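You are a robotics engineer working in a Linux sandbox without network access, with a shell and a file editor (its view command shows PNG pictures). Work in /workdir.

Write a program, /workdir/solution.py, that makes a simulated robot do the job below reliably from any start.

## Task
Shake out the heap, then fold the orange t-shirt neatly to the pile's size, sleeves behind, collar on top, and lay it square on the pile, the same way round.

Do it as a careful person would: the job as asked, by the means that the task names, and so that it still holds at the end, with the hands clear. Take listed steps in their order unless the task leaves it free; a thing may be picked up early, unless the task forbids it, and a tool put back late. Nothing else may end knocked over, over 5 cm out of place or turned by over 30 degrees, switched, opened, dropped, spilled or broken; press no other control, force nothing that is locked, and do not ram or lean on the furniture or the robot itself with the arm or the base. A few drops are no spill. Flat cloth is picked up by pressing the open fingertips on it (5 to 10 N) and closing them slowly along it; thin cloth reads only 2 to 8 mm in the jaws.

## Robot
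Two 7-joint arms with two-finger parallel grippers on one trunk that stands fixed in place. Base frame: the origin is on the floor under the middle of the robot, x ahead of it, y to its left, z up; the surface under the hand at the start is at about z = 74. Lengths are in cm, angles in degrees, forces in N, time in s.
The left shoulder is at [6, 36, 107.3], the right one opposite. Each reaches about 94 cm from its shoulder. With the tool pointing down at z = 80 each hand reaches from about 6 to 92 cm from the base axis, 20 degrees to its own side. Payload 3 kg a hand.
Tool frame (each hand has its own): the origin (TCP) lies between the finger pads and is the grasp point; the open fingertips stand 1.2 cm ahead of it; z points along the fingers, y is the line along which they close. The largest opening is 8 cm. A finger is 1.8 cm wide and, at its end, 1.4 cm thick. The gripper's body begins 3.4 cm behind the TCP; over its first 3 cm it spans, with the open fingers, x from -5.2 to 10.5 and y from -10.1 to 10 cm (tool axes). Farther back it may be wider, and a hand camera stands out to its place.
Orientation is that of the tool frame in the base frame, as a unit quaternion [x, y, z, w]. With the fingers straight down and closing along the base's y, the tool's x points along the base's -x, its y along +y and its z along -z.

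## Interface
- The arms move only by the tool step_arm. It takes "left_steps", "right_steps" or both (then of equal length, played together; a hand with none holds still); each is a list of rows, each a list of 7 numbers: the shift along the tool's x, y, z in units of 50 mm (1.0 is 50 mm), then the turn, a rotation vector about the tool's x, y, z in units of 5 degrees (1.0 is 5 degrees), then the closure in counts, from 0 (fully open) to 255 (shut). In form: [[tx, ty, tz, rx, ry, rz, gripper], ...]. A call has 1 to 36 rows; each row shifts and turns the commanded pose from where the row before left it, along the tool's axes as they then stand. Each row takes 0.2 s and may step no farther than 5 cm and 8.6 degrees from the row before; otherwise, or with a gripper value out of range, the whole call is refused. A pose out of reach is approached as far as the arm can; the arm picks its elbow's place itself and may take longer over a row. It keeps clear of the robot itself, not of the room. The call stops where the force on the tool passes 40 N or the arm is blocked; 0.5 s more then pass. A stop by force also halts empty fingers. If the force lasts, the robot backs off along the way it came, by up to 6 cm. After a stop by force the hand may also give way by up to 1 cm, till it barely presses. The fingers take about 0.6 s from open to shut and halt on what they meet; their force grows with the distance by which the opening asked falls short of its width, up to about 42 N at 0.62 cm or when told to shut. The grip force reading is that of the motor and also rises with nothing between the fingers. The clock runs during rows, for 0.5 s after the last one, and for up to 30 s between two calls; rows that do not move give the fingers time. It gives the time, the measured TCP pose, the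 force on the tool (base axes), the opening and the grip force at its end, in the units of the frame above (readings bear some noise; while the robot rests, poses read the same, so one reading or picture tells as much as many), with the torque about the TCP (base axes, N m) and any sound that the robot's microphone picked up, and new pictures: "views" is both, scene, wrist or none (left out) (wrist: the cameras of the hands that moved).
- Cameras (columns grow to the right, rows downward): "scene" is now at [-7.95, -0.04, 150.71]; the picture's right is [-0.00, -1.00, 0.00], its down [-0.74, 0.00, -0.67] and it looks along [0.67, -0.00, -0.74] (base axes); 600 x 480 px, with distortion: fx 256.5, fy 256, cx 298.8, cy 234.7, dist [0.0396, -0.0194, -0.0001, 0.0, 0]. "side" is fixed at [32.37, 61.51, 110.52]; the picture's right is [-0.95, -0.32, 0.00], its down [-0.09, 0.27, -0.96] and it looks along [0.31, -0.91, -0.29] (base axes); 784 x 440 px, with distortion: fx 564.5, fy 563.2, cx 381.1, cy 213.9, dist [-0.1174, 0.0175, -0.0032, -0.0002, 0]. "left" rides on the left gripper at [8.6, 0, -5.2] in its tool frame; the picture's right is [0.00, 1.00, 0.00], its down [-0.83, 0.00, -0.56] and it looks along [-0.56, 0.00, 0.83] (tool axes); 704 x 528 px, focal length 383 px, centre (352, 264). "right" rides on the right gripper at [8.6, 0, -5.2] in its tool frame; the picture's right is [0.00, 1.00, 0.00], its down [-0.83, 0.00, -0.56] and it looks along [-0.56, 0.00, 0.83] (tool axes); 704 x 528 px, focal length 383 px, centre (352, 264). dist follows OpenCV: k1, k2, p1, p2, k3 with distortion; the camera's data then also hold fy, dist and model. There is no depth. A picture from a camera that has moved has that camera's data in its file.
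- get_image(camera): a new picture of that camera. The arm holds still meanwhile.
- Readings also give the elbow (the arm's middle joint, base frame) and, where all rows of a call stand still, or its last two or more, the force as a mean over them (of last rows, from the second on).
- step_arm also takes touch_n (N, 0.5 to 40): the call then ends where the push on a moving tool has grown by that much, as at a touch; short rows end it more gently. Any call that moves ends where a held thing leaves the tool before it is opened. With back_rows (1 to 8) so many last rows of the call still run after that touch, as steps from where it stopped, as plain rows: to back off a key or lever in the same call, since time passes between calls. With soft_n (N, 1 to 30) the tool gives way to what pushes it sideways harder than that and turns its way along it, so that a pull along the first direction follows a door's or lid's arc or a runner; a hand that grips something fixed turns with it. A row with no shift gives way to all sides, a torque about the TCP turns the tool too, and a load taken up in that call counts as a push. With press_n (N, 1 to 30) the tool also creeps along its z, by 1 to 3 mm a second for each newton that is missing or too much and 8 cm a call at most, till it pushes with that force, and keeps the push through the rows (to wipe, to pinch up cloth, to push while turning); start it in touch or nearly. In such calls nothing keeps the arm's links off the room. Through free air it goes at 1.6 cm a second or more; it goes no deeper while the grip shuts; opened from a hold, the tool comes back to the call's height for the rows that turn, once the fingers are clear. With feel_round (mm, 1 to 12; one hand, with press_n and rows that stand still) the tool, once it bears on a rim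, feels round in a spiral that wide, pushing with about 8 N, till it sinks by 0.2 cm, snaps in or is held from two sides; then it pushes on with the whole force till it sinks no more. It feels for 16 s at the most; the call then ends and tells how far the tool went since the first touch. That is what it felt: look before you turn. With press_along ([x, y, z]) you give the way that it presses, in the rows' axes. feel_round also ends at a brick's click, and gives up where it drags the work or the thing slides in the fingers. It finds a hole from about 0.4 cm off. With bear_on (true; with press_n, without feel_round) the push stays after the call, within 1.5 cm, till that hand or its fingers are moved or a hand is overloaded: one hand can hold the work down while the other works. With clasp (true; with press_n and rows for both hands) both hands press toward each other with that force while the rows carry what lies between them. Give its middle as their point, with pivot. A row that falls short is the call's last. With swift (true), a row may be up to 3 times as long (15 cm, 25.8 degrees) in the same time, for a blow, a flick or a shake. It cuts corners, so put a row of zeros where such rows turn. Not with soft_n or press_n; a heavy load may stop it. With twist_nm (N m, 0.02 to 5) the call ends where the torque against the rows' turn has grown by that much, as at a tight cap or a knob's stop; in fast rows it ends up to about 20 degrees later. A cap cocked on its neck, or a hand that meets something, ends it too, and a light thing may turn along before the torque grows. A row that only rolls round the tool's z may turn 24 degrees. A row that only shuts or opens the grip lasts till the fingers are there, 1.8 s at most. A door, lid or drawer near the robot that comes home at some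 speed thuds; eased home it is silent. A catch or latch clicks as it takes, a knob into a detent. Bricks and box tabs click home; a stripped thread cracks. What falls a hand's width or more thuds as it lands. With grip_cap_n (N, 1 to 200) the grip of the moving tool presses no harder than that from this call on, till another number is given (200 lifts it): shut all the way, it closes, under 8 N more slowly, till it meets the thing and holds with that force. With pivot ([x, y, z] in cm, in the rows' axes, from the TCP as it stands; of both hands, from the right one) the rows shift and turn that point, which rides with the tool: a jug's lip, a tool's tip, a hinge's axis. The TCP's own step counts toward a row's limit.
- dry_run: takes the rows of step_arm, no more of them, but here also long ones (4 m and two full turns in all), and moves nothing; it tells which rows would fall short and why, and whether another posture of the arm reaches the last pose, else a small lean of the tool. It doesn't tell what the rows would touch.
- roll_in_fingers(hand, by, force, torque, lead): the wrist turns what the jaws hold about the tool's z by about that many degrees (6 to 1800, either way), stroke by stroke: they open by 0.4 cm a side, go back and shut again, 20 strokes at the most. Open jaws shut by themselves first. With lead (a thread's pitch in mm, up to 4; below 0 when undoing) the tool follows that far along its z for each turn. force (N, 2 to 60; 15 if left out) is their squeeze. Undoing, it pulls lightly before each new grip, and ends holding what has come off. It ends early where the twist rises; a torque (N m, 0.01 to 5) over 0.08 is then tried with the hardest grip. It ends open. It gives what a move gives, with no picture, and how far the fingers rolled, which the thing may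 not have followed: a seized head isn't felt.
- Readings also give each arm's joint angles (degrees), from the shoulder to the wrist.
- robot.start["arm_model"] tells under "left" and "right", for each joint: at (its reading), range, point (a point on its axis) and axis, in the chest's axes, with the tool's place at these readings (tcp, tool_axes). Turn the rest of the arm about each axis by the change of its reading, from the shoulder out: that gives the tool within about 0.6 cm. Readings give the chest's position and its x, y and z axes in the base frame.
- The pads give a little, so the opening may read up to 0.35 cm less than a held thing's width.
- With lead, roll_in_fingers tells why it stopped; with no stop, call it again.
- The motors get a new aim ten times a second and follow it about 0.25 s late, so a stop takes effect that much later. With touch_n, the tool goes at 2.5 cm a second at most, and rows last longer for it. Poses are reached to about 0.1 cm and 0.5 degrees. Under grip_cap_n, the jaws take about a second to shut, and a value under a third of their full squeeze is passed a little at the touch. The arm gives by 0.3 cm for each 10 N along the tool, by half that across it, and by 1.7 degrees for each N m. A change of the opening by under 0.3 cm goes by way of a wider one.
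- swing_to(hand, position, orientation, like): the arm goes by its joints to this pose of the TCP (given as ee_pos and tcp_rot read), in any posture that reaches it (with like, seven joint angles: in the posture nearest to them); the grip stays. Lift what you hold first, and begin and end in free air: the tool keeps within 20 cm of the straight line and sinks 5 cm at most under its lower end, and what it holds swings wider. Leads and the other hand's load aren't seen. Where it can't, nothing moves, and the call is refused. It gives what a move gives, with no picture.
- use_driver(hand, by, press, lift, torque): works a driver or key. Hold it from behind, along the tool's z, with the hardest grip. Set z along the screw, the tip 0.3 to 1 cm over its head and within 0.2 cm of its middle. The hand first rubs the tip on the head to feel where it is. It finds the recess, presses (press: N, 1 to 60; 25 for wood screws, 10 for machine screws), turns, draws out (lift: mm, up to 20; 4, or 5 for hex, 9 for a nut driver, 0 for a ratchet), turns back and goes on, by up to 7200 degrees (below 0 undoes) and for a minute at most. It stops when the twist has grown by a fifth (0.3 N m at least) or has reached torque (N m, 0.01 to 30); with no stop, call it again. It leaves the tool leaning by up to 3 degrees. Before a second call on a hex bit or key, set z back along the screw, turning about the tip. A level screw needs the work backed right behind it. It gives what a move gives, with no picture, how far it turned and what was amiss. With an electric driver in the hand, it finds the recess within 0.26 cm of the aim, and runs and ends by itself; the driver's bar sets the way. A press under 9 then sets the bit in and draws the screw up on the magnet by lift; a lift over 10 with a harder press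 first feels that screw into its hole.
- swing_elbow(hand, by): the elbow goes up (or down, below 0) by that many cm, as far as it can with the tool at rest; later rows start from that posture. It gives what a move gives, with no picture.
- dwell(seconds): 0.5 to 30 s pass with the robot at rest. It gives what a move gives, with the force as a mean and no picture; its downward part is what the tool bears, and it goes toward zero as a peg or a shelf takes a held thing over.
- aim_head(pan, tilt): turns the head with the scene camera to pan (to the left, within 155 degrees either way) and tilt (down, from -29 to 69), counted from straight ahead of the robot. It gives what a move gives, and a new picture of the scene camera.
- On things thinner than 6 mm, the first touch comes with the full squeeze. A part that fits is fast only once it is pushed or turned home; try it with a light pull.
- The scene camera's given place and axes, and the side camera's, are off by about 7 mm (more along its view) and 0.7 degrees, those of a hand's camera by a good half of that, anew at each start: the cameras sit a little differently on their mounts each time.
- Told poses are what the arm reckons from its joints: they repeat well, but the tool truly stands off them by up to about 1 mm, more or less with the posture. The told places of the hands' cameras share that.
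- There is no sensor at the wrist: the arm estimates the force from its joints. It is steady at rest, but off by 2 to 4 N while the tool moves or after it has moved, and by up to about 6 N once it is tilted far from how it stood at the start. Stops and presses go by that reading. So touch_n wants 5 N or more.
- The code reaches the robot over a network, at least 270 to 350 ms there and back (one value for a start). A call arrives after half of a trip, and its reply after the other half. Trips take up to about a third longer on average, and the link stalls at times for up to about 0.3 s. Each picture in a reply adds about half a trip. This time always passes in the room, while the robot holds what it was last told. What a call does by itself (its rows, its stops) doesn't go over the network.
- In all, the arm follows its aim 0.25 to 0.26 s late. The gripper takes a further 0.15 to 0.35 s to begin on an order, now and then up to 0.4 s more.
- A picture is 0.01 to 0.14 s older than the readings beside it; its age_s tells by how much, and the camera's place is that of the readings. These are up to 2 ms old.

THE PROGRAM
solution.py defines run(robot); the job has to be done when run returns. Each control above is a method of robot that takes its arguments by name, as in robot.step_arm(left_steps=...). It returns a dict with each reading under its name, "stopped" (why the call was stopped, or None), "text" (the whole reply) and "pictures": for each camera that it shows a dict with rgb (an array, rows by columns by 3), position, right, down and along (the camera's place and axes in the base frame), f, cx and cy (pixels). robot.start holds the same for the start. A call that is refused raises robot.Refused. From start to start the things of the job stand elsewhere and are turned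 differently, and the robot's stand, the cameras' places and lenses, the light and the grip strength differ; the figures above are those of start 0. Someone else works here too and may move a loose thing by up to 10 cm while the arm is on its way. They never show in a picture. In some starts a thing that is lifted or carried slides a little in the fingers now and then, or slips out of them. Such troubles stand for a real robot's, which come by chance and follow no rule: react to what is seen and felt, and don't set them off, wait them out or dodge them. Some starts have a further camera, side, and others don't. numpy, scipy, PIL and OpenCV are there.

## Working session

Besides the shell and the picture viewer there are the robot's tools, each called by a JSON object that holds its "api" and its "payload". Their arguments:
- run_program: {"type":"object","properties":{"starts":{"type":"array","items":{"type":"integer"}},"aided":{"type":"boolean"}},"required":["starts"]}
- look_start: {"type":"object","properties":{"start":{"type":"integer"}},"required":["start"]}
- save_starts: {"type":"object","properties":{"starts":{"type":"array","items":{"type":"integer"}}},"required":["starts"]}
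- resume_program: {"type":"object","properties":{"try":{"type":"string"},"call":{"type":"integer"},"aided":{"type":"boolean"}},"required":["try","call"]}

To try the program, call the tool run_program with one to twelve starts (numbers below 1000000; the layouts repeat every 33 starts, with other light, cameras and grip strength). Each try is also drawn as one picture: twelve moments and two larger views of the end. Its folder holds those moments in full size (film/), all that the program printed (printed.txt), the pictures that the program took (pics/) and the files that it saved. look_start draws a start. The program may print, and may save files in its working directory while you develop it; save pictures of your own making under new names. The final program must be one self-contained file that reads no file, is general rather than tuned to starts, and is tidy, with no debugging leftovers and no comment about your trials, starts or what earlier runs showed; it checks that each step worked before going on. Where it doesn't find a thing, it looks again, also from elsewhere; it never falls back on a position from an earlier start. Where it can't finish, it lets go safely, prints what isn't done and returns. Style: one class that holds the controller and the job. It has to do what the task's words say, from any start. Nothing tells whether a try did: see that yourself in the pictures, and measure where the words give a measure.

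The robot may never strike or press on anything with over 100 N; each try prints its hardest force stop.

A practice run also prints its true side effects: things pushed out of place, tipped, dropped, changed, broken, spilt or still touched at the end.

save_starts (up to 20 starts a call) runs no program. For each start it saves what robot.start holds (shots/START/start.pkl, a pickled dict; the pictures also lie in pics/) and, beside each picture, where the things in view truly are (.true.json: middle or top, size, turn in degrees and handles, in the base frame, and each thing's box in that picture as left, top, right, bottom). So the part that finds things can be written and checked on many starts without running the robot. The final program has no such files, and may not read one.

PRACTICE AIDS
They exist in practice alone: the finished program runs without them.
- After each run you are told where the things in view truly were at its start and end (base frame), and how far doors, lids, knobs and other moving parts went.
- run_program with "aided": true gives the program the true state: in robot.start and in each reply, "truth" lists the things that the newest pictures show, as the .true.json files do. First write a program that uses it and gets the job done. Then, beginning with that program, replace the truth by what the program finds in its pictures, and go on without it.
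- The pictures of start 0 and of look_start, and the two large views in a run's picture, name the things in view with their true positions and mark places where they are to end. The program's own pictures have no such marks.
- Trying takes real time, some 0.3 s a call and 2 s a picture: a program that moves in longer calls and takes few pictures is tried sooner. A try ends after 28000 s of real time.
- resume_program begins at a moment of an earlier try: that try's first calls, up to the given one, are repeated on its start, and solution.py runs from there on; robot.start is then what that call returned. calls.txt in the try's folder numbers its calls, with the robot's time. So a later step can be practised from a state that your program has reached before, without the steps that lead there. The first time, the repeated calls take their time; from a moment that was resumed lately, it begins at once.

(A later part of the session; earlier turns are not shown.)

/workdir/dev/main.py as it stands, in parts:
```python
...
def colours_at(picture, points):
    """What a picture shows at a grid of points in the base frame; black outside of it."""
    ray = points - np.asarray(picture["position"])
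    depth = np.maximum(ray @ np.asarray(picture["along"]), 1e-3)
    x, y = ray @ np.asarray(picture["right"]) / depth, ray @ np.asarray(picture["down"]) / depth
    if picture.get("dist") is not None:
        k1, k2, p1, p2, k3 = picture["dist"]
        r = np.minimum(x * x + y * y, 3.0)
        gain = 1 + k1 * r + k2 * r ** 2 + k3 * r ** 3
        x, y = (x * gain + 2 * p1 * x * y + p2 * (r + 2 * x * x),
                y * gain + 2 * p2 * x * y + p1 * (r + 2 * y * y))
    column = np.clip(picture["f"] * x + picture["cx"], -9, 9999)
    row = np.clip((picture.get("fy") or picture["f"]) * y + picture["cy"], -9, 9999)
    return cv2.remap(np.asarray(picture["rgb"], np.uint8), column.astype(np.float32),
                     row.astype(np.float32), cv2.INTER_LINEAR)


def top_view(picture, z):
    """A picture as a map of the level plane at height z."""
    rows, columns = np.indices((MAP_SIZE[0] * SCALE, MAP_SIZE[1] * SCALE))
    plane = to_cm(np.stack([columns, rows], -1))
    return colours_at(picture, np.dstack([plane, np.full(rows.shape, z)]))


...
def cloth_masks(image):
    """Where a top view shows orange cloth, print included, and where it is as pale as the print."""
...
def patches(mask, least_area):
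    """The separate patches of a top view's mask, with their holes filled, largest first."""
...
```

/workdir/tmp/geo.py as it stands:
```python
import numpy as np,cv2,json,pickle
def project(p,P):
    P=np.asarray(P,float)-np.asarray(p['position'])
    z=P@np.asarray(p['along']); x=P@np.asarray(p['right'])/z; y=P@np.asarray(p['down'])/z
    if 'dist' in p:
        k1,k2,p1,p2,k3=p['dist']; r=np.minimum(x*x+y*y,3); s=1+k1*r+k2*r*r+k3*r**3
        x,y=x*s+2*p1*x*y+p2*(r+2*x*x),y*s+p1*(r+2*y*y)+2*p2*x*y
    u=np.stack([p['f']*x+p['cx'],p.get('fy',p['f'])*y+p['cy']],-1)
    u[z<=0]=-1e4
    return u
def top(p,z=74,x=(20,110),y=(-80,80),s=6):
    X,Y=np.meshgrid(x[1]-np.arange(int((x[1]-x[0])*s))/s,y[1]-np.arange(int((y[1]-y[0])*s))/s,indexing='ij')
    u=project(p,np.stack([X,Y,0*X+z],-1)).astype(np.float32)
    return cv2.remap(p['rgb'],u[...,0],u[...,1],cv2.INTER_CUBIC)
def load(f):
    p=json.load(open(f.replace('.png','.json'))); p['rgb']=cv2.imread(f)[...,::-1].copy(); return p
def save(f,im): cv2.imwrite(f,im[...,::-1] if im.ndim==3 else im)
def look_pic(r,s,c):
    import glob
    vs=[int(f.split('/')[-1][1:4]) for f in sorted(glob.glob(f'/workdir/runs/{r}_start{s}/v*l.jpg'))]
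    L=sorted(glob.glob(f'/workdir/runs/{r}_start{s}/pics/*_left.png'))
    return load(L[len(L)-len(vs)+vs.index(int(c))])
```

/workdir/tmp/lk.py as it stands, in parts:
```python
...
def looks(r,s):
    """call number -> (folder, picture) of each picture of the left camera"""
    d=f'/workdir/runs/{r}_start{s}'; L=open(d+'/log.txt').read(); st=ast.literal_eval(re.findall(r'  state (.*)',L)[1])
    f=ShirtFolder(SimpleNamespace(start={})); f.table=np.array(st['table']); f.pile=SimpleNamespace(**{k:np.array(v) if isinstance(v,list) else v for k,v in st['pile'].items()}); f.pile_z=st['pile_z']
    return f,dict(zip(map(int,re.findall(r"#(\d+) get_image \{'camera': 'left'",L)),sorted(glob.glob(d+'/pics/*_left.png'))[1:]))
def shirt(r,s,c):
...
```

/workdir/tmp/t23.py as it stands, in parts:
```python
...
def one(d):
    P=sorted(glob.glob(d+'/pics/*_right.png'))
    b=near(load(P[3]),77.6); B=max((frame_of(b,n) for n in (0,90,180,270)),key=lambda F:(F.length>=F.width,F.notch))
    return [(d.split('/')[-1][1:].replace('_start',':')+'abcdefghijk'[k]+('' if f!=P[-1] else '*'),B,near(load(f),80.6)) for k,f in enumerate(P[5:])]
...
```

{"api": "run_program", "payload": {"starts": [200,201,202,203,204,205,206,207,208,209,210,211]}}

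```text
start 200: the program ran to its end; ended at 541 s after 177 calls; force stops 0; side effects: none; picture: runs/042_start200/film.png
truly, at the start (base frame, cm): orange painting t-shirt middle [58.7, -0.4, 76.2], its own corners (two of the hem, then the upper outer ends) [[53.8, -2.9, 74.3], [59.1, 0.2, 74.2], [62.2, -6.5, 74.1], [53.9, 10.9, 74.2]], the middle of its top edge [63.2, 3.2, 74.2], 22% lying open; folded orange t-shirt middle [55.5, -26.3, 78.1], turned -107.0 degrees; folded orange t-shirt middle [56.5, -26.1, 76.0], turned -110.0 degrees; shirt pile board middle [56.2, -26.0, 74.5], turned -108.0 degrees
truly, at the end (base frame, cm): orange painting t-shirt middle [53.8, -25.2, 80.3], its own corners (two of the hem, then the upper outer ends) [[64.7, -23.4, 79.9], [63.0, -31.1, 79.6], [58.4, -20.1, 80.5], [54.9, -30.2, 80.1]], the middle of its top edge [64.6, -28.9, 79.7], 27% lying open; folded orange t-shirt middle [55.5, -26.3, 78.1], turned -107.0 degrees; folded orange t-shirt middle [56.5, -26.1, 76.0], turned -110.0 degrees; shirt pile board middle [56.2, -26.0, 74.5], turned -108.0 degrees

start 201: the program ran to its end; ended at 568 s after 193 calls; force stops 0; side effects: none; picture: runs/042_start201/film.png
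truly, at the start (base frame, cm): orange painting t-shirt middle [64.0, -0.1, 76.2], its own corners (two of the hem, then the upper outer ends) [[59.4, -3.1, 74.3], [64.3, 0.6, 74.2], [68.1, -5.7, 74.1], [58.0, 10.7, 74.2]], the middle of its top edge [68.1, 4.1, 74.2], 22% lying open; folded orange t-shirt middle [59.7, -27.4, 78.1], turned -69.0 degrees; folded orange t-shirt middle [60.5, -26.6, 76.0], turned -72.0 degrees; shirt pile board middle [60.0, -26.8, 74.5], turned -70.0 degrees
truly, at the end (base frame, cm): orange painting t-shirt middle [58.4, -27.7, 80.4], its own corners (two of the hem, then the upper outer ends) [[65.9, -18.7, 79.3], [67.7, -27.3, 79.5], [60.0, -19.5, 81.1], [59.4, -30.1, 80.1]], the middle of its top edge [70.1, -23.5, 79.3], 28% lying open; folded orange t-shirt middle [59.7, -27.4, 78.1], turned -69.0 degrees; folded orange t-shirt middle [60.5, -26.6, 76.0], turned -72.0 degrees; shirt pile board middle [60.0, -26.8, 74.5], turned -70.0 degrees

start 202: the program ran to its end; ended at 445 s after 151 calls; force stops 0; side effects: none; picture: runs/042_start202/film.png
truly, at the start (base frame, cm): orange painting t-shirt middle [58.6, 9.6, 76.2], its own corners (two of the hem, then the upper outer ends) [[53.4, 7.6, 74.3], [59.1, 10.1, 74.2], [61.5, 3.2, 74.1], [55.0, 21.3, 74.2]], the middle of its top edge [63.4, 12.8, 74.2], 22% lying open; folded orange t-shirt middle [55.9, -24.5, 78.1], turned -95.0 degrees; folded orange t-shirt middle [56.9, -24.6, 76.0], turned -97.0 degrees; shirt pile board middle [56.5, -24.1, 74.5], turned -96.0 degrees
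truly, at the end (base frame, cm): orange painting t-shirt middle [55.3, -23.9, 80.4], its own corners (two of the hem, then the upper outer ends) [[65.4, -21.4, 79.9], [62.6, -27.3, 79.8], [60.0, -17.3, 81.3], [57.1, -30.4, 80.2]], the middle of its top edge [67.3, -23.7, 79.2], 26% lying open; folded orange t-shirt middle [55.9, -24.5, 78.1], turned -95.0 degrees; folded orange t-shirt middle [56.9, -24.6, 76.0], turned -97.0 degrees; shirt pile board middle [56.5, -24.1, 74.5], turned -96.0 degrees

start 203: the program ran to its end; ended at 434 s after 150 calls; force stops 0; side effects: none; picture: runs/042_start203/film.png
truly, at the start (base frame, cm): orange painting t-shirt middle [63.1, -0.5, 76.2], its own corners (two of the hem, then the upper outer ends) [[58.2, -3.1, 74.3], [63.5, 0.1, 74.2], [66.8, -6.5, 74.1], [58.1, 10.7, 74.2]], the middle of its top edge [67.5, 3.3, 74.2], 22% lying open; folded orange t-shirt middle [58.1, -31.9, 78.1], turned -94.0 degrees; folded orange t-shirt middle [59.1, -32.0, 76.0], turned -96.0 degrees; shirt pile board middle [58.6, -31.5, 74.5], turned -95.0 degrees
truly, at the end (base frame, cm): orange painting t-shirt middle [56.7, -32.0, 80.4], its own corners (two of the hem, then the upper outer ends) [[66.3, -29.3, 80.1], [66.0, -35.7, 79.8], [60.7, -26.5, 81.3], [59.3, -36.4, 80.1]], the middle of its top edge [68.0, -32.2, 79.6], 27% lying open; folded orange t-shirt middle [58.1, -31.9, 78.1], turned -94.0 degrees; folded orange t-shirt middle [59.1, -32.0, 76.0], turned -96.0 degrees; shirt pile board middle [58.6, -31.5, 74.5], turned -95.0 degrees

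start 204: the program ran to its end; ended at 460 s after 153 calls; force stops 0; side effects: none; picture: runs/042_start204/film.png
truly, at the start (base frame, cm): orange painting t-shirt middle [69.1, 10.4, 76.2], its own corners (two of the hem, then the upper outer ends) [[63.8, 8.9, 74.3], [69.6, 10.9, 74.2], [71.4, 3.8, 74.1], [66.6, 22.4, 74.2]], the middle of its top edge [74.2, 13.1, 74.2], 22% lying open; folded orange t-shirt middle [68.0, -22.6, 78.1], turned -60.0 degrees; folded orange t-shirt middle [68.6, -22.2, 76.0], turned -63.0 degrees; shirt pile board middle [68.2, -22.0, 74.5], turned -61.0 degrees
truly, at the end (base frame, cm): orange painting t-shirt middle [66.8, -23.0, 80.4], its own corners (two of the hem, then the upper outer ends) [[74.6, -16.4, 80.0], [77.1, -20.9, 79.9], [66.4, -16.7, 81.0], [71.0, -25.6, 80.1]], the middle of its top edge [76.4, -17.9, 79.3], 27% lying open; folded orange t-shirt middle [68.0, -22.6, 78.1], turned -60.0 degrees; folded orange t-shirt middle [68.6, -22.2, 76.0], turned -63.0 degrees; shirt pile board middle [68.2, -22.0, 74.5], turned -61.0 degrees

start 205: the program ran to its end; ended at 1240 s after 399 calls; force stops 1, the hardest at 40 N; side effects: none; picture: runs/042_start205/film.png
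truly, at the start (base frame, cm): orange painting t-shirt middle [70.6, -18.7, 76.2], its own corners (two of the hem, then the upper outer ends) [[65.4, -20.7, 74.3], [71.1, -18.2, 74.2], [73.5, -25.1, 74.1], [67.0, -6.9, 74.2]], the middle of its top edge [75.4, -15.5, 74.2], 22% lying open; folded orange t-shirt middle [68.1, -48.8, 78.1], turned -61.0 degrees; folded orange t-shirt middle [68.7, -48.4, 76.0], turned -63.0 degrees; shirt pile board middle [68.3, -48.2, 74.5], turned -62.0 degrees
truly, at the end (base frame, cm): orange painting t-shirt middle [66.6, -48.9, 80.4], its own corners (two of the hem, then the upper outer ends) [[71.5, -40.2, 79.8], [76.1, -46.0, 80.4], [67.3, -42.8, 81.4], [71.5, -51.5, 80.1]], the middle of its top edge [77.0, -44.1, 79.3], 29% lying open; folded orange t-shirt middle [68.0, -48.8, 78.1], turned -61.0 degrees; folded orange t-shirt middle [68.6, -48.4, 76.0], turned -63.0 degrees; shirt pile board middle [68.3, -48.2, 74.5], turned -62.0 degrees
Setback: the shirt does not lie neat and square on the pile

start 206: the program ran to its end; ended at 661 s after 213 calls; force stops 0; side effects: none; picture: runs/042_start206/film.png
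truly, at the start (base frame, cm): orange painting t-shirt middle [66.5, 10.2, 76.2], its own corners (two of the hem, then the upper outer ends) [[61.9, 7.2, 74.3], [66.8, 10.8, 74.2], [70.6, 4.5, 74.1], [60.5, 21.0, 74.2]], the middle of its top edge [70.6, 14.3, 74.2], 22% lying open; folded orange t-shirt middle [62.7, -26.6, 78.1], turned -75.0 degrees; folded orange t-shirt middle [63.7, -25.4, 76.0], turned -78.0 degrees; shirt pile board middle [63.1, -26.1, 74.5], turned -76.0 degrees
truly, at the end (base frame, cm): orange painting t-shirt middle [60.8, -26.4, 80.4], its own corners (two of the hem, then the upper outer ends) [[67.2, -21.2, 79.7], [72.2, -30.7, 79.7], [62.1, -20.0, 81.5], [65.7, -30.2, 80.2]], the middle of its top edge [73.0, -23.9, 79.3], 28% lying open; folded orange t-shirt middle [62.7, -26.6, 78.1], turned -75.0 degrees; folded orange t-shirt middle [63.7, -25.4, 76.0], turned -78.0 degrees; shirt pile board middle [63.1, -26.1, 74.5], turned -76.0 degrees

start 207: the program ran to its end; ended at 2180 s after 708 calls; force stops 0; side effects: none; picture: runs/042_start207/film.png
truly, at the start (base frame, cm): orange painting t-shirt middle [58.0, 10.5, 76.2], its own corners (two of the hem, then the upper outer ends) [[53.4, 7.4, 74.3], [58.3, 11.2, 74.2], [62.2, 4.9, 74.1], [51.9, 21.2, 74.2]], the middle of its top edge [62.0, 14.7, 74.2], 22% lying open; folded orange t-shirt middle [59.3, -26.7, 78.1], turned -94.0 degrees; folded orange t-shirt middle [60.3, -26.8, 76.0], turned -97.0 degrees; shirt pile board middle [59.9, -26.2, 74.5], turned -96.0 degrees
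truly, at the end (base frame, cm): orange painting t-shirt middle [58.2, -26.5, 80.4], its own corners (two of the hem, then the upper outer ends) [[67.0, -23.4, 79.4], [67.5, -30.9, 79.3], [62.5, -20.4, 81.4], [59.8, -30.5, 80.4]], the middle of its top edge [70.6, -26.6, 79.3], 28% lying open; folded orange t-shirt middle [59.3, -26.6, 78.1], turned -94.0 degrees; folded orange t-shirt middle [60.3, -26.8, 76.0], turned -97.0 degrees; shirt pile board middle [59.9, -26.2, 74.5], turned -96.0 degrees
Setback: the cloth is not in the fingers
Setback: the first fold came out uneven
Setback: the first fold came out uneven
Setback: the first fold came out uneven

start 208: the program ran to its end; ended at 1538 s after 517 calls; force stops 0; side effects: none; picture: runs/042_start208/film.png
truly, at the start (base frame, cm): orange painting t-shirt middle [63.5, 4.1, 76.2], its own corners (two of the hem, then the upper outer ends) [[58.4, 1.9, 74.3], [64.0, 4.6, 74.2], [66.6, -2.2, 74.1], [59.6, 15.7, 74.2]], the middle of its top edge [68.2, 7.4, 74.2], 22% lying open; folded orange t-shirt middle [64.6, -27.5, 78.1], turned -90.0 degrees; folded orange t-shirt middle [65.6, -27.2, 76.0], turned -93.0 degrees; shirt pile board middle [65.1, -27.0, 74.5], turned -92.0 degrees
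truly, at the end (base frame, cm): orange painting t-shirt middle [62.8, -26.9, 80.4], its own corners (two of the hem, then the upper outer ends) [[71.8, -24.6, 79.5], [70.5, -32.3, 79.3], [68.2, -20.8, 81.0], [63.9, -32.1, 80.1]], the middle of its top edge [75.0, -27.9, 79.3], 27% lying open; folded orange t-shirt middle [64.6, -27.4, 78.1], turned -90.0 degrees; folded orange t-shirt middle [65.6, -27.2, 76.0], turned -93.0 degrees; shirt pile board middle [65.1, -27.0, 74.5], turned -92.0 degrees
Setback: the cloth is not in the fingers
Setback: the cloth is not in the fingers
Setback: the cloth is not in the fingers
Setback: a fold came out uneven
Setback: the shirt does not lie neat and square on the pile

start 209: the program ran to its end; ended at 483 s after 165 calls; force stops 0; side effects: none; picture: runs/042_start209/film.png
truly, at the start (base frame, cm): orange painting t-shirt middle [56.2, -0.5, 76.2], its own corners (two of the hem, then the upper outer ends) [[51.1, -2.6, 74.3], [56.7, 0.0, 74.2], [59.2, -6.8, 74.1], [52.4, 11.2, 74.2]], the middle of its top edge [61.0, 2.8, 74.2], 22% lying open; folded orange t-shirt middle [59.0, -26.1, 78.1], turned -107.0 degrees; folded orange t-shirt middle [59.9, -26.0, 76.0], turned -110.0 degrees; shirt pile board middle [59.6, -25.8, 74.5], turned -108.0 degrees
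truly, at the end (base frame, cm): orange painting t-shirt middle [58.0, -25.8, 80.3], its own corners (two of the hem, then the upper outer ends) [[69.1, -21.7, 80.0], [66.7, -31.5, 79.3], [62.4, -21.7, 80.7], [58.3, -29.8, 80.2]], the middle of its top edge [69.5, -30.1, 79.3], 29% lying open; folded orange t-shirt middle [59.0, -26.1, 78.1], turned -107.0 degrees; folded orange t-shirt middle [59.9, -26.0, 76.0], turned -110.0 degrees; shirt pile board middle [59.6, -25.8, 74.5], turned -108.0 degrees

start 210: the program ran to its end; ended at 583 s after 191 calls; force stops 0; side effects: none; picture: runs/042_start210/film.png
truly, at the start (base frame, cm): orange painting t-shirt middle [66.7, 10.1, 76.2], its own corners (two of the hem, then the upper outer ends) [[61.5, 8.1, 74.3], [67.1, 10.6, 74.2], [69.5, 3.7, 74.1], [63.1, 21.8, 74.2]], the middle of its top edge [71.5, 13.2, 74.2], 22% lying open; folded orange t-shirt middle [64.2, -22.3, 78.1], turned -77.0 degrees; folded orange t-shirt middle [65.3, -21.1, 76.0], turned -79.0 degrees; shirt pile board middle [64.6, -21.7, 74.5], turned -78.0 degrees
truly, at the end (base frame, cm): orange painting t-shirt middle [62.9, -22.9, 80.4], its own corners (two of the hem, then the upper outer ends) [[71.7, -14.2, 79.6], [71.7, -24.7, 79.4], [66.1, -16.4, 80.9], [63.6, -25.8, 80.1]], the middle of its top edge [75.0, -20.8, 79.3], 28% lying open; folded orange t-shirt middle [64.3, -22.3, 78.1], turned -77.0 degrees; folded orange t-shirt middle [65.3, -21.1, 76.0], turned -79.0 degrees; shirt pile board middle [64.7, -21.7, 74.5], turned -78.0 degrees

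start 211: the program ran to its end; ended at 454 s after 153 calls; force stops 0; side effects: none; picture: runs/042_start211/film.png
truly, at the start (base frame, cm): orange painting t-shirt middle [69.5, 0.9, 76.2], its own corners (two of the hem, then the upper outer ends) [[64.7, -1.9, 74.3], [69.8, 1.5, 74.2], [73.4, -4.9, 74.1], [63.9, 11.9, 74.2]], the middle of its top edge [73.7, 4.9, 74.2], 22% lying open; folded orange t-shirt middle [65.7, -36.0, 78.1], turned -70.0 degrees; folded orange t-shirt middle [66.6, -35.1, 76.0], turned -73.0 degrees; shirt pile board middle [66.1, -35.4, 74.5], turned -71.0 degrees
truly, at the end (base frame, cm): orange painting t-shirt middle [63.8, -36.3, 80.5], its own corners (two of the hem, then the upper outer ends) [[72.3, -30.9, 79.6], [74.5, -37.0, 79.9], [66.3, -29.1, 80.8], [68.8, -41.4, 79.9]], the middle of its top edge [74.9, -32.3, 79.3], 26% lying open; folded orange t-shirt middle [65.7, -36.0, 78.1], turned -70.0 degrees; folded orange t-shirt middle [66.6, -35.1, 76.0], turned -73.0 degrees; shirt pile board middle [66.1, -35.4, 74.5], turned -71.0 degrees
```

```bash
cd /workdir/tmp; python3 cfin.py 042
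```

```text
042_start200 6 pile 22.6 x 19.2 shirt 22.7 x 18.7 off [-0.7  0.3] rot 0.9 fill 0.93 edges [ 0.8 -0.6 -0.7 -0. ]
042_start201 6 pile 22.2 x 18.5 shirt 23.3 x 18.9 off [ 0.3 -0. ] rot 2.8 fill 0.90 edges [ 0.3  0.7  1.1 -0.2]
042_start202 6 pile 22.3 x 18.5 shirt 23.1 x 17.7 off [0.5 0.2] rot 0.1 fill 0.92 edges [-0.1 -0.5  1.  -0.2]
042_start203 6 pile 22.1 x 18.4 shirt 22.2 x 18.7 off [-0.3 -0.3] rot 2.6 fill 0.93 edges [ 0.3  0.8 -0.1 -0.1]
042_start204 6 pile 21.9 x 18.3 shirt 22.0 x 18.4 off [-0.4  0.1] rot 0.8 fill 0.92 edges [ 0.4 -0.1 -0.2  0. ]
042_start205 12 pile 22.7 x 19.3 shirt 23.4 x 19.4 off [-0.   0.5] rot 0.4 fill 0.91 edges [ 0.5 -0.5  0.5  0.6]
042_start206 6 pile 22.3 x 18.6 shirt 23.4 x 18.9 off [-0.3  0.1] rot 1.3 fill 0.91 edges [1.  0.  0.3 0.4]
042_start207 6 pile 22.3 x 18.8 shirt 23.4 x 18.5 off [0.3 0. ] rot 1.0 fill 0.92 edges [ 0.2 -0.   1.1 -0.2]
042_start208 10 pile 22.5 x 18.6 shirt 23.6 x 18.6 off [-0.2  0. ] rot -4.0 fill 0.90 edges [0.8 0.1 0.8 0.1]
042_start209 6 pile 22.7 x 19.6 shirt 23.5 x 19.8 off [0.4 0.1] rot 0.8 fill 0.91 edges [-0.   0.2  0.9  0.2]
042_start210 6 pile 22.8 x 19.6 shirt 23.6 x 19.9 off [-0.2 -0.5] rot -2.7 fill 0.93 edges [0.7 0.7 0.4 0.1]
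042_start211 6 pile 22.3 x 18.5 shirt 23.0 x 17.6 off [-0.5  0.1] rot 1.2 fill 0.92 edges [ 0.8 -0.6  0.1 -0.5]
```

View /workdir/tmp/m.png

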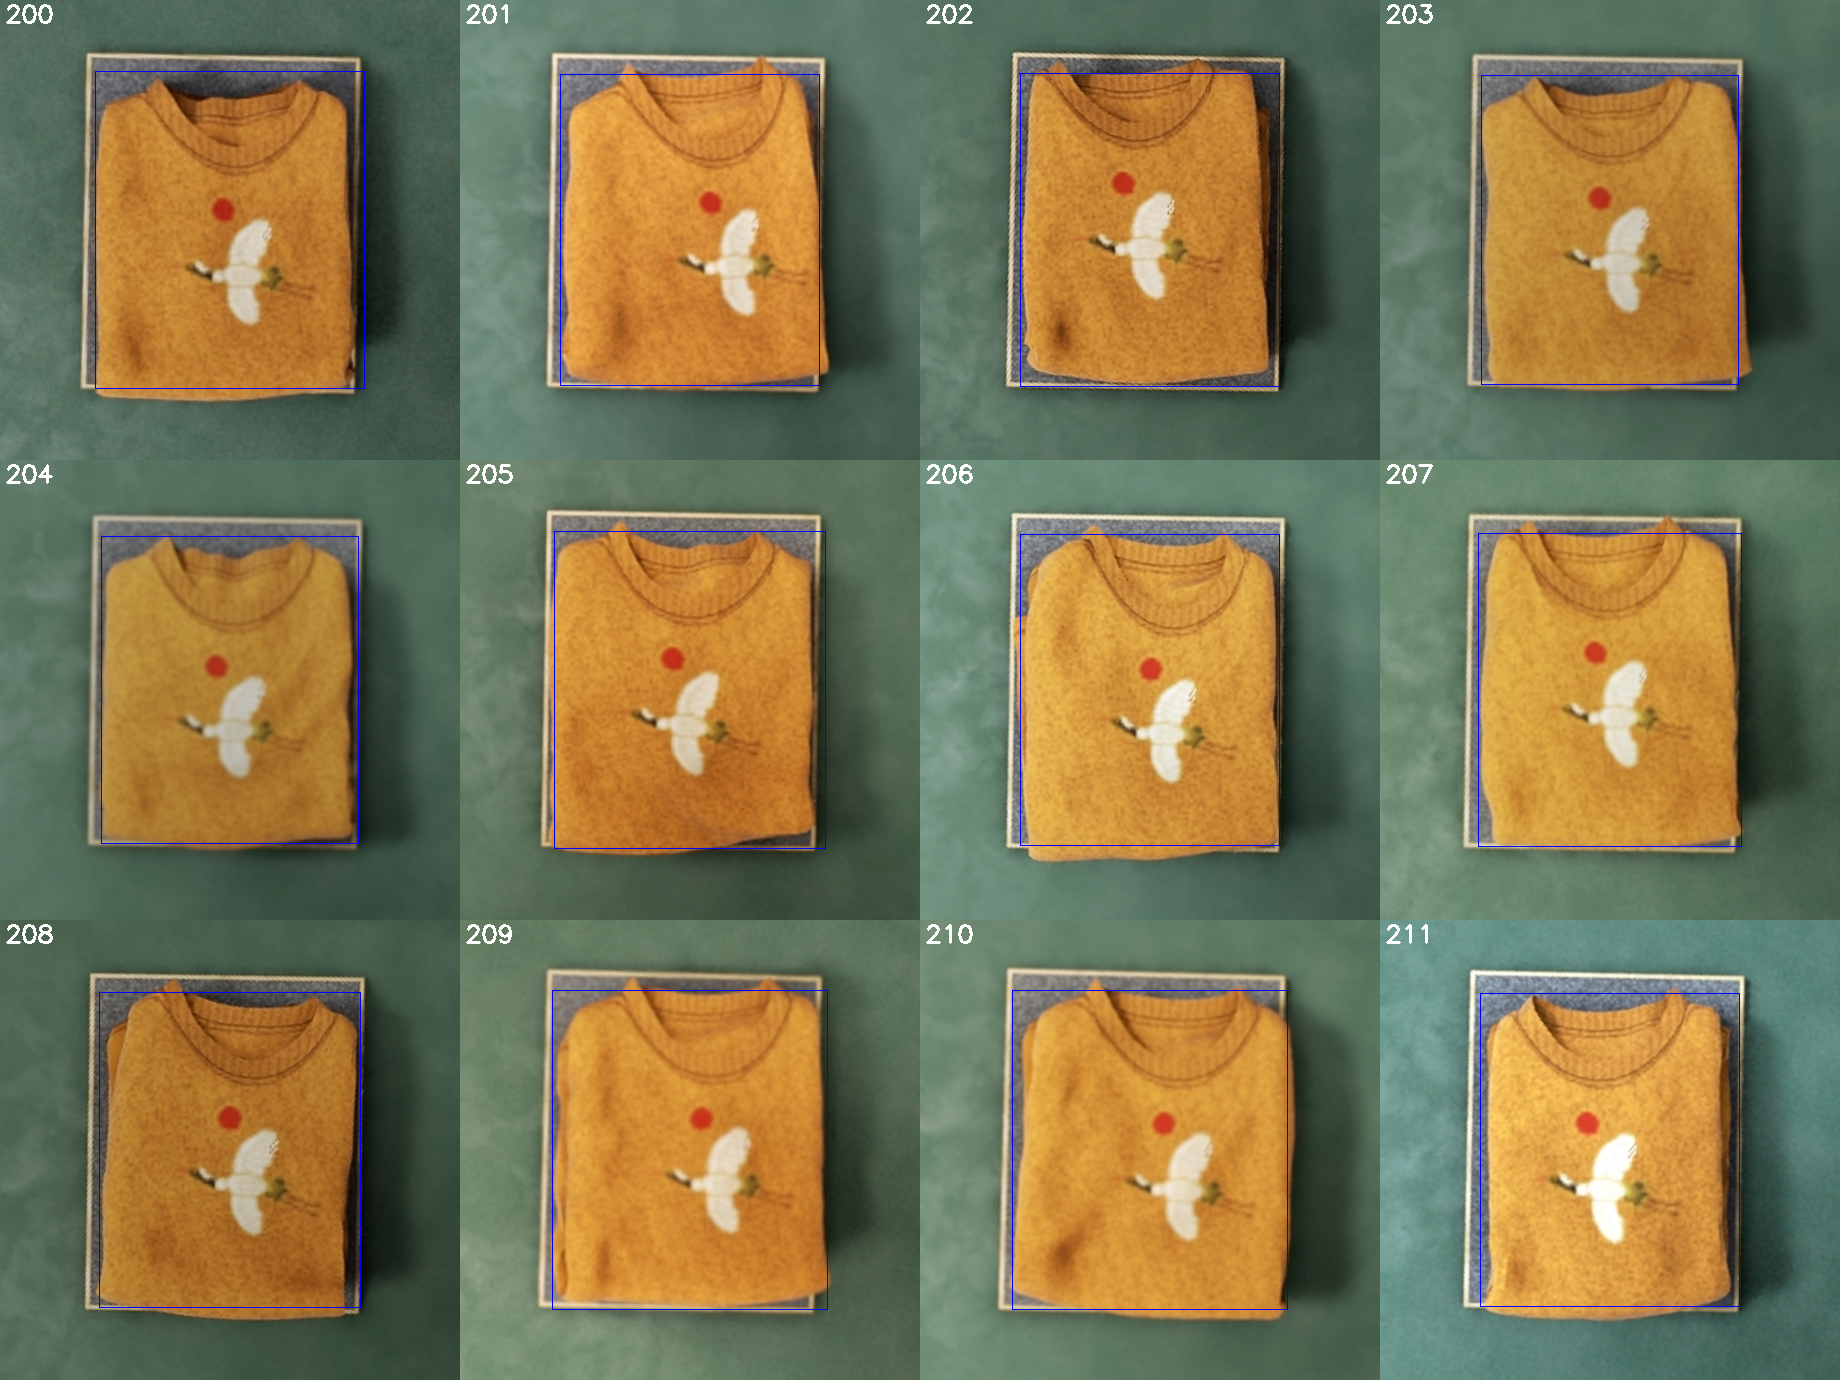

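```bash
cd /workdir/tmp; cat lk.py | head -40; ls ../runs/042_start207/pics | grep -c left.png; head -30 ../runs/042_start207/calls.txt; cat > all.py <<'E'
# all.py RUN:start : every look of the left hand as a top view
from lk import *
r,s=sys.argv[1].split(':'); d=f'/workdir/runs/{r}_start{s}'; T=[]
for f in sorted(glob.glob(d+'/pics/*_left.png'))[3:]:
    p=load(f); z=74.5; S=3.4; n=240
    ps=patches(cloth_masks(top_view(p,z))[0],200)
    c=min(ps,key=lambda q:np.linalg.norm(q.centre-np.array(p['position'][:2]))).centre
    g=(np.indices((n,n)).transpose(1,2,0)-n/2)/S
    t=colours_at(p,np.dstack([c-g,np.full((n,n),z)])).copy(); cv2.putText(t,f.split('/')[-1][:-9],(3,14),0,.45,(255,255,255),1); T.append(t)
while len(T)%8:T.append(T[0]*0)
cv2.imwrite(sys.argv[2] if len(sys.argv)>2 else 'm.png',np.vstack([np.hstack(T[i:i+8]) for i in range(0,len(T),8)])[...,::-1])
E
python3 all.py 042:207 m207.png; python3 all.py 042:208 m208.png
```

```text
import sys,glob,re,ast,numpy as np
sys.path[:0]=['/workdir/dev','/workdir/tmp']
from geo import *
from main import *
def looks(r,s):
    """call number -> (folder, picture) of each picture of the left camera"""
    d=f'/workdir/runs/{r}_start{s}'; L=open(d+'/log.txt').read(); st=ast.literal_eval(re.findall(r'  state (.*)',L)[1])
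    f=ShirtFolder(SimpleNamespace(start={})); f.table=np.array(st['table']); f.pile=SimpleNamespace(**{k:np.array(v) if isinstance(v,list) else v for k,v in st['pile'].items()}); f.pile_z=st['pile_z']
    return f,dict(zip(map(int,re.findall(r"#(\d+) get_image \{'camera': 'left'",L)),sorted(glob.glob(d+'/pics/*_left.png'))[1:]))
def shirt(r,s,c):
    f,P=looks(r,s); return f,f.cloth_in(load(P[c]),74.5,True)[0]
if __name__=='__main__':
    for a in sys.argv[1:]:
        r,s,c=a.split(':'); f,p=shirt(r,s,int(c)); W=f.pile.width
        print(a,'W%.1f'%W,[(round(e.length,1),round(e.score,2),[(t.at.round().tolist(),round(t.share,2)) for t in e.ends]) for e in stitched_edges(p,1.2*W,2.05*W)[:2]])
43
1 0.2 s get_image
2 3.0 s swing_to
3 6.0 s swing_to
4 6.4 s get_image
5 9.1 s swing_to
6 9.4 s get_image
7 12.1 s step_arm
8 16.6 s step_arm
9 17.7 s step_arm
10 19.8 s step_arm
11 22.2 s swing_to
12 22.6 s get_image
13 25.8 s swing_to
14 28.9 s swing_to
15 29.2 s get_image
16 32.3 s swing_to
17 32.7 s get_image
18 34.2 s swing_to
19 34.5 s get_image
20 37.6 s step_arm
21 41.6 s step_arm
22 44.2 s step_arm
23 45.9 s step_arm
24 49.6 s step_arm
25 52.7 s step_arm
26 58.0 s step_arm
27 62.0 s step_arm
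28 63.9 s step_arm
29 66.2 s swing_to
30 66.6 s get_imageTraceback (most recent call last):
  File "/workdir/tmp/all.py", line 7, in <module>
    c=min(ps,key=lambda q:np.linalg.norm(q.centre-np.array(p['position'][:2]))).centre
      ~~~^^^^^^^^^^^^^^^^^^^^^^^^^^^^^^^^^^^^^^^^^^^^^^^^^^^^^^^^^^^^^^^^^^^^^^
ValueError: min() iterable argument is empty
```

View /workdir/tmp/m207.png

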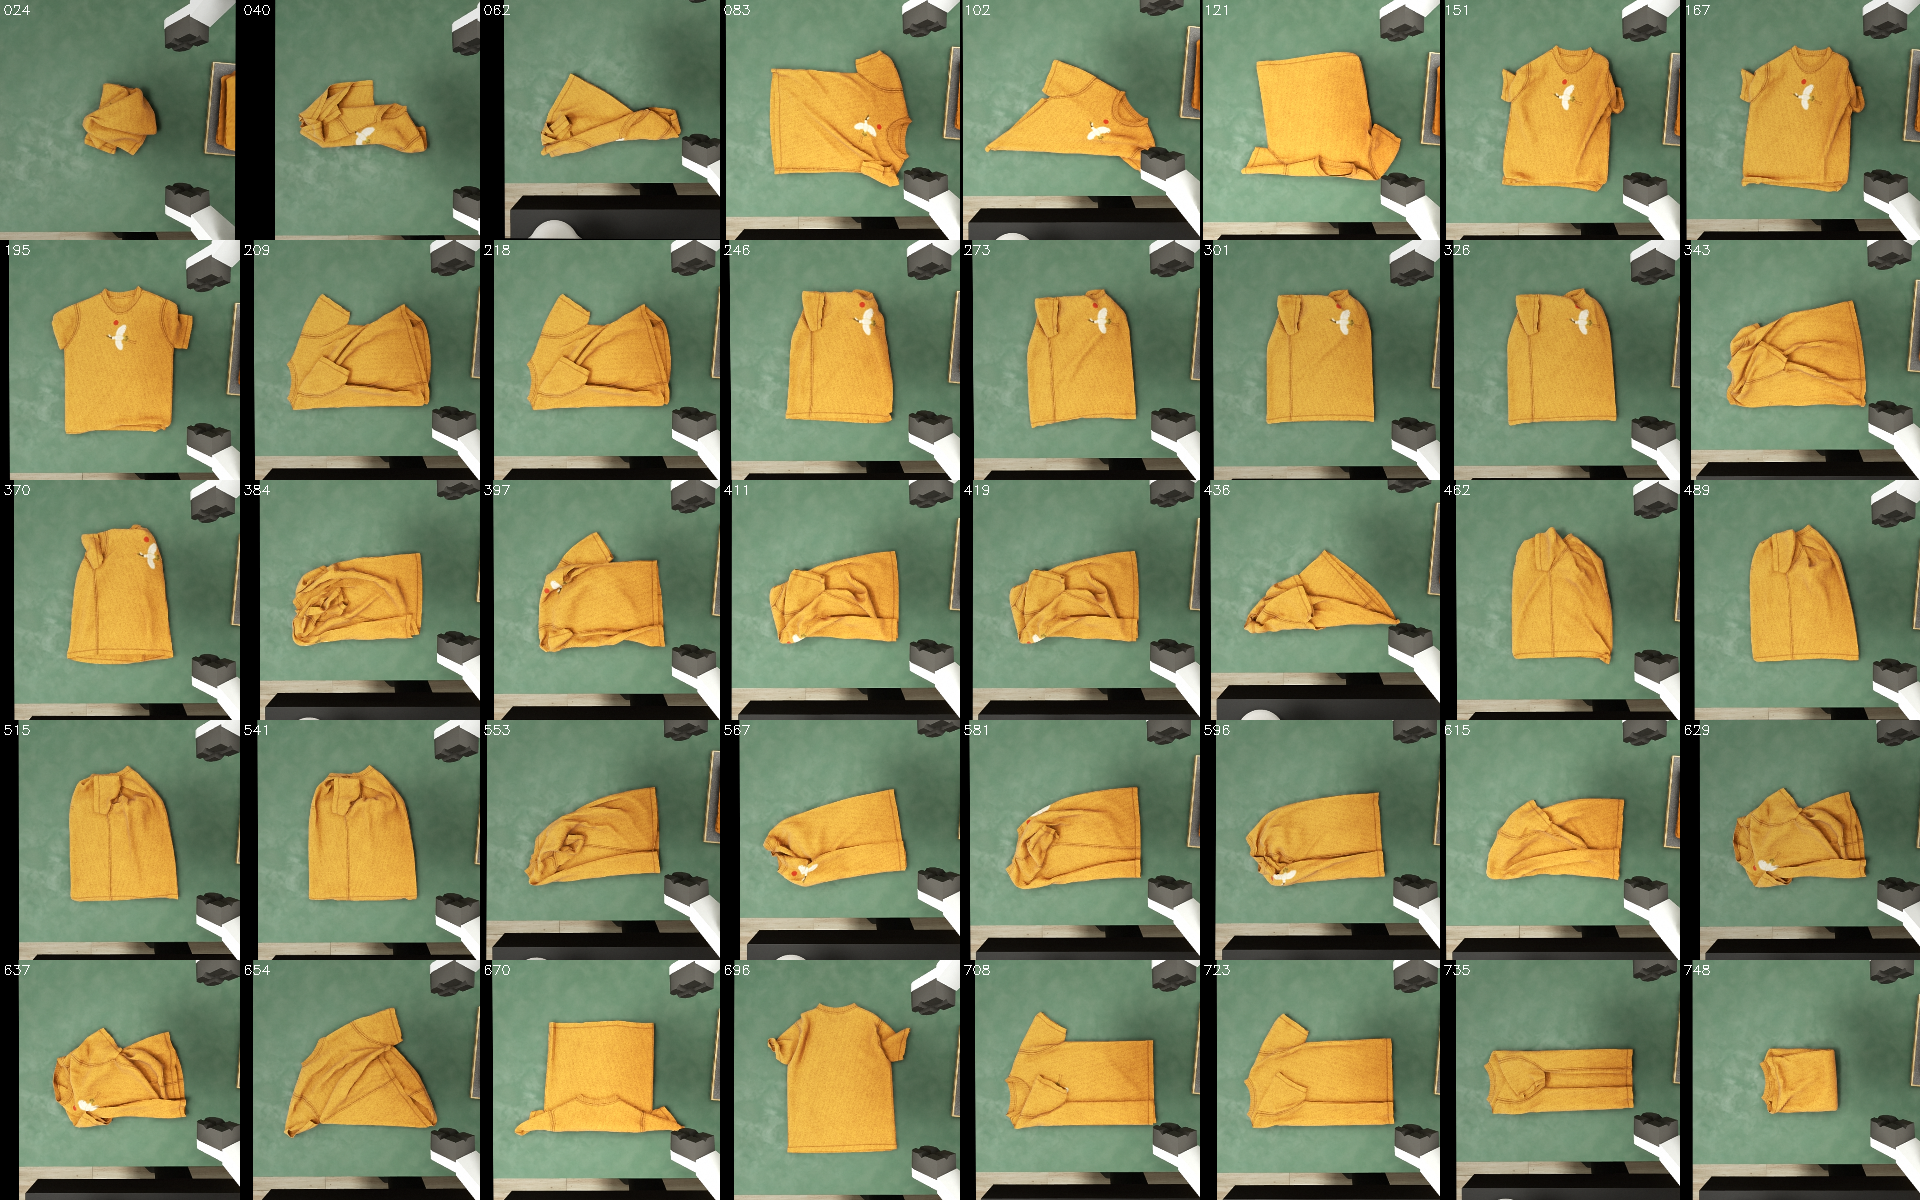

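View /workdir/tmp/m208.png

```text
The path /workdir/tmp/m208.png does not exist. Please provide a valid path.
```

```bash
cd /workdir/tmp; sed -i "s/    c=min(ps,/    c=np.array(p['position'][:2]) if not ps else min(ps,/" all.py; python3 all.py 042:208 m208.png; cat > rp.py <<'E'
from lk import *
rows=[]
for a in sys.argv[1:]:
    r,s=a.split(':'); d=f'/workdir/runs/{r}_start{s}'; T=[]
    P=sorted(glob.glob(d+'/pics/*_right.png'))
    b=load(P[3]); c=min(patches(cloth_masks(top_view(b,77.6))[0],200),key=lambda q:np.linalg.norm(q.centre-np.array(b['position'][:2]))).centre
    for f in P[5:11]:
        n=320; g=(np.indices((n,n)).transpose(1,2,0)-n/2)/9
        t=colours_at(load(f),np.dstack([c-g,np.full((n,n),80.6)])).copy(); cv2.putText(t,s+' '+f.split('/')[-1][:3],(3,14),0,.45,(255,255,255),1); T.append(t)
    while len(T)<6:T.append(T[0]*0)
    rows.append(np.hstack(T))
cv2.imwrite('m.png',np.vstack(rows)[...,::-1])
E
python3 rp.py 042:205 042:208
```

```text
(no output)
```

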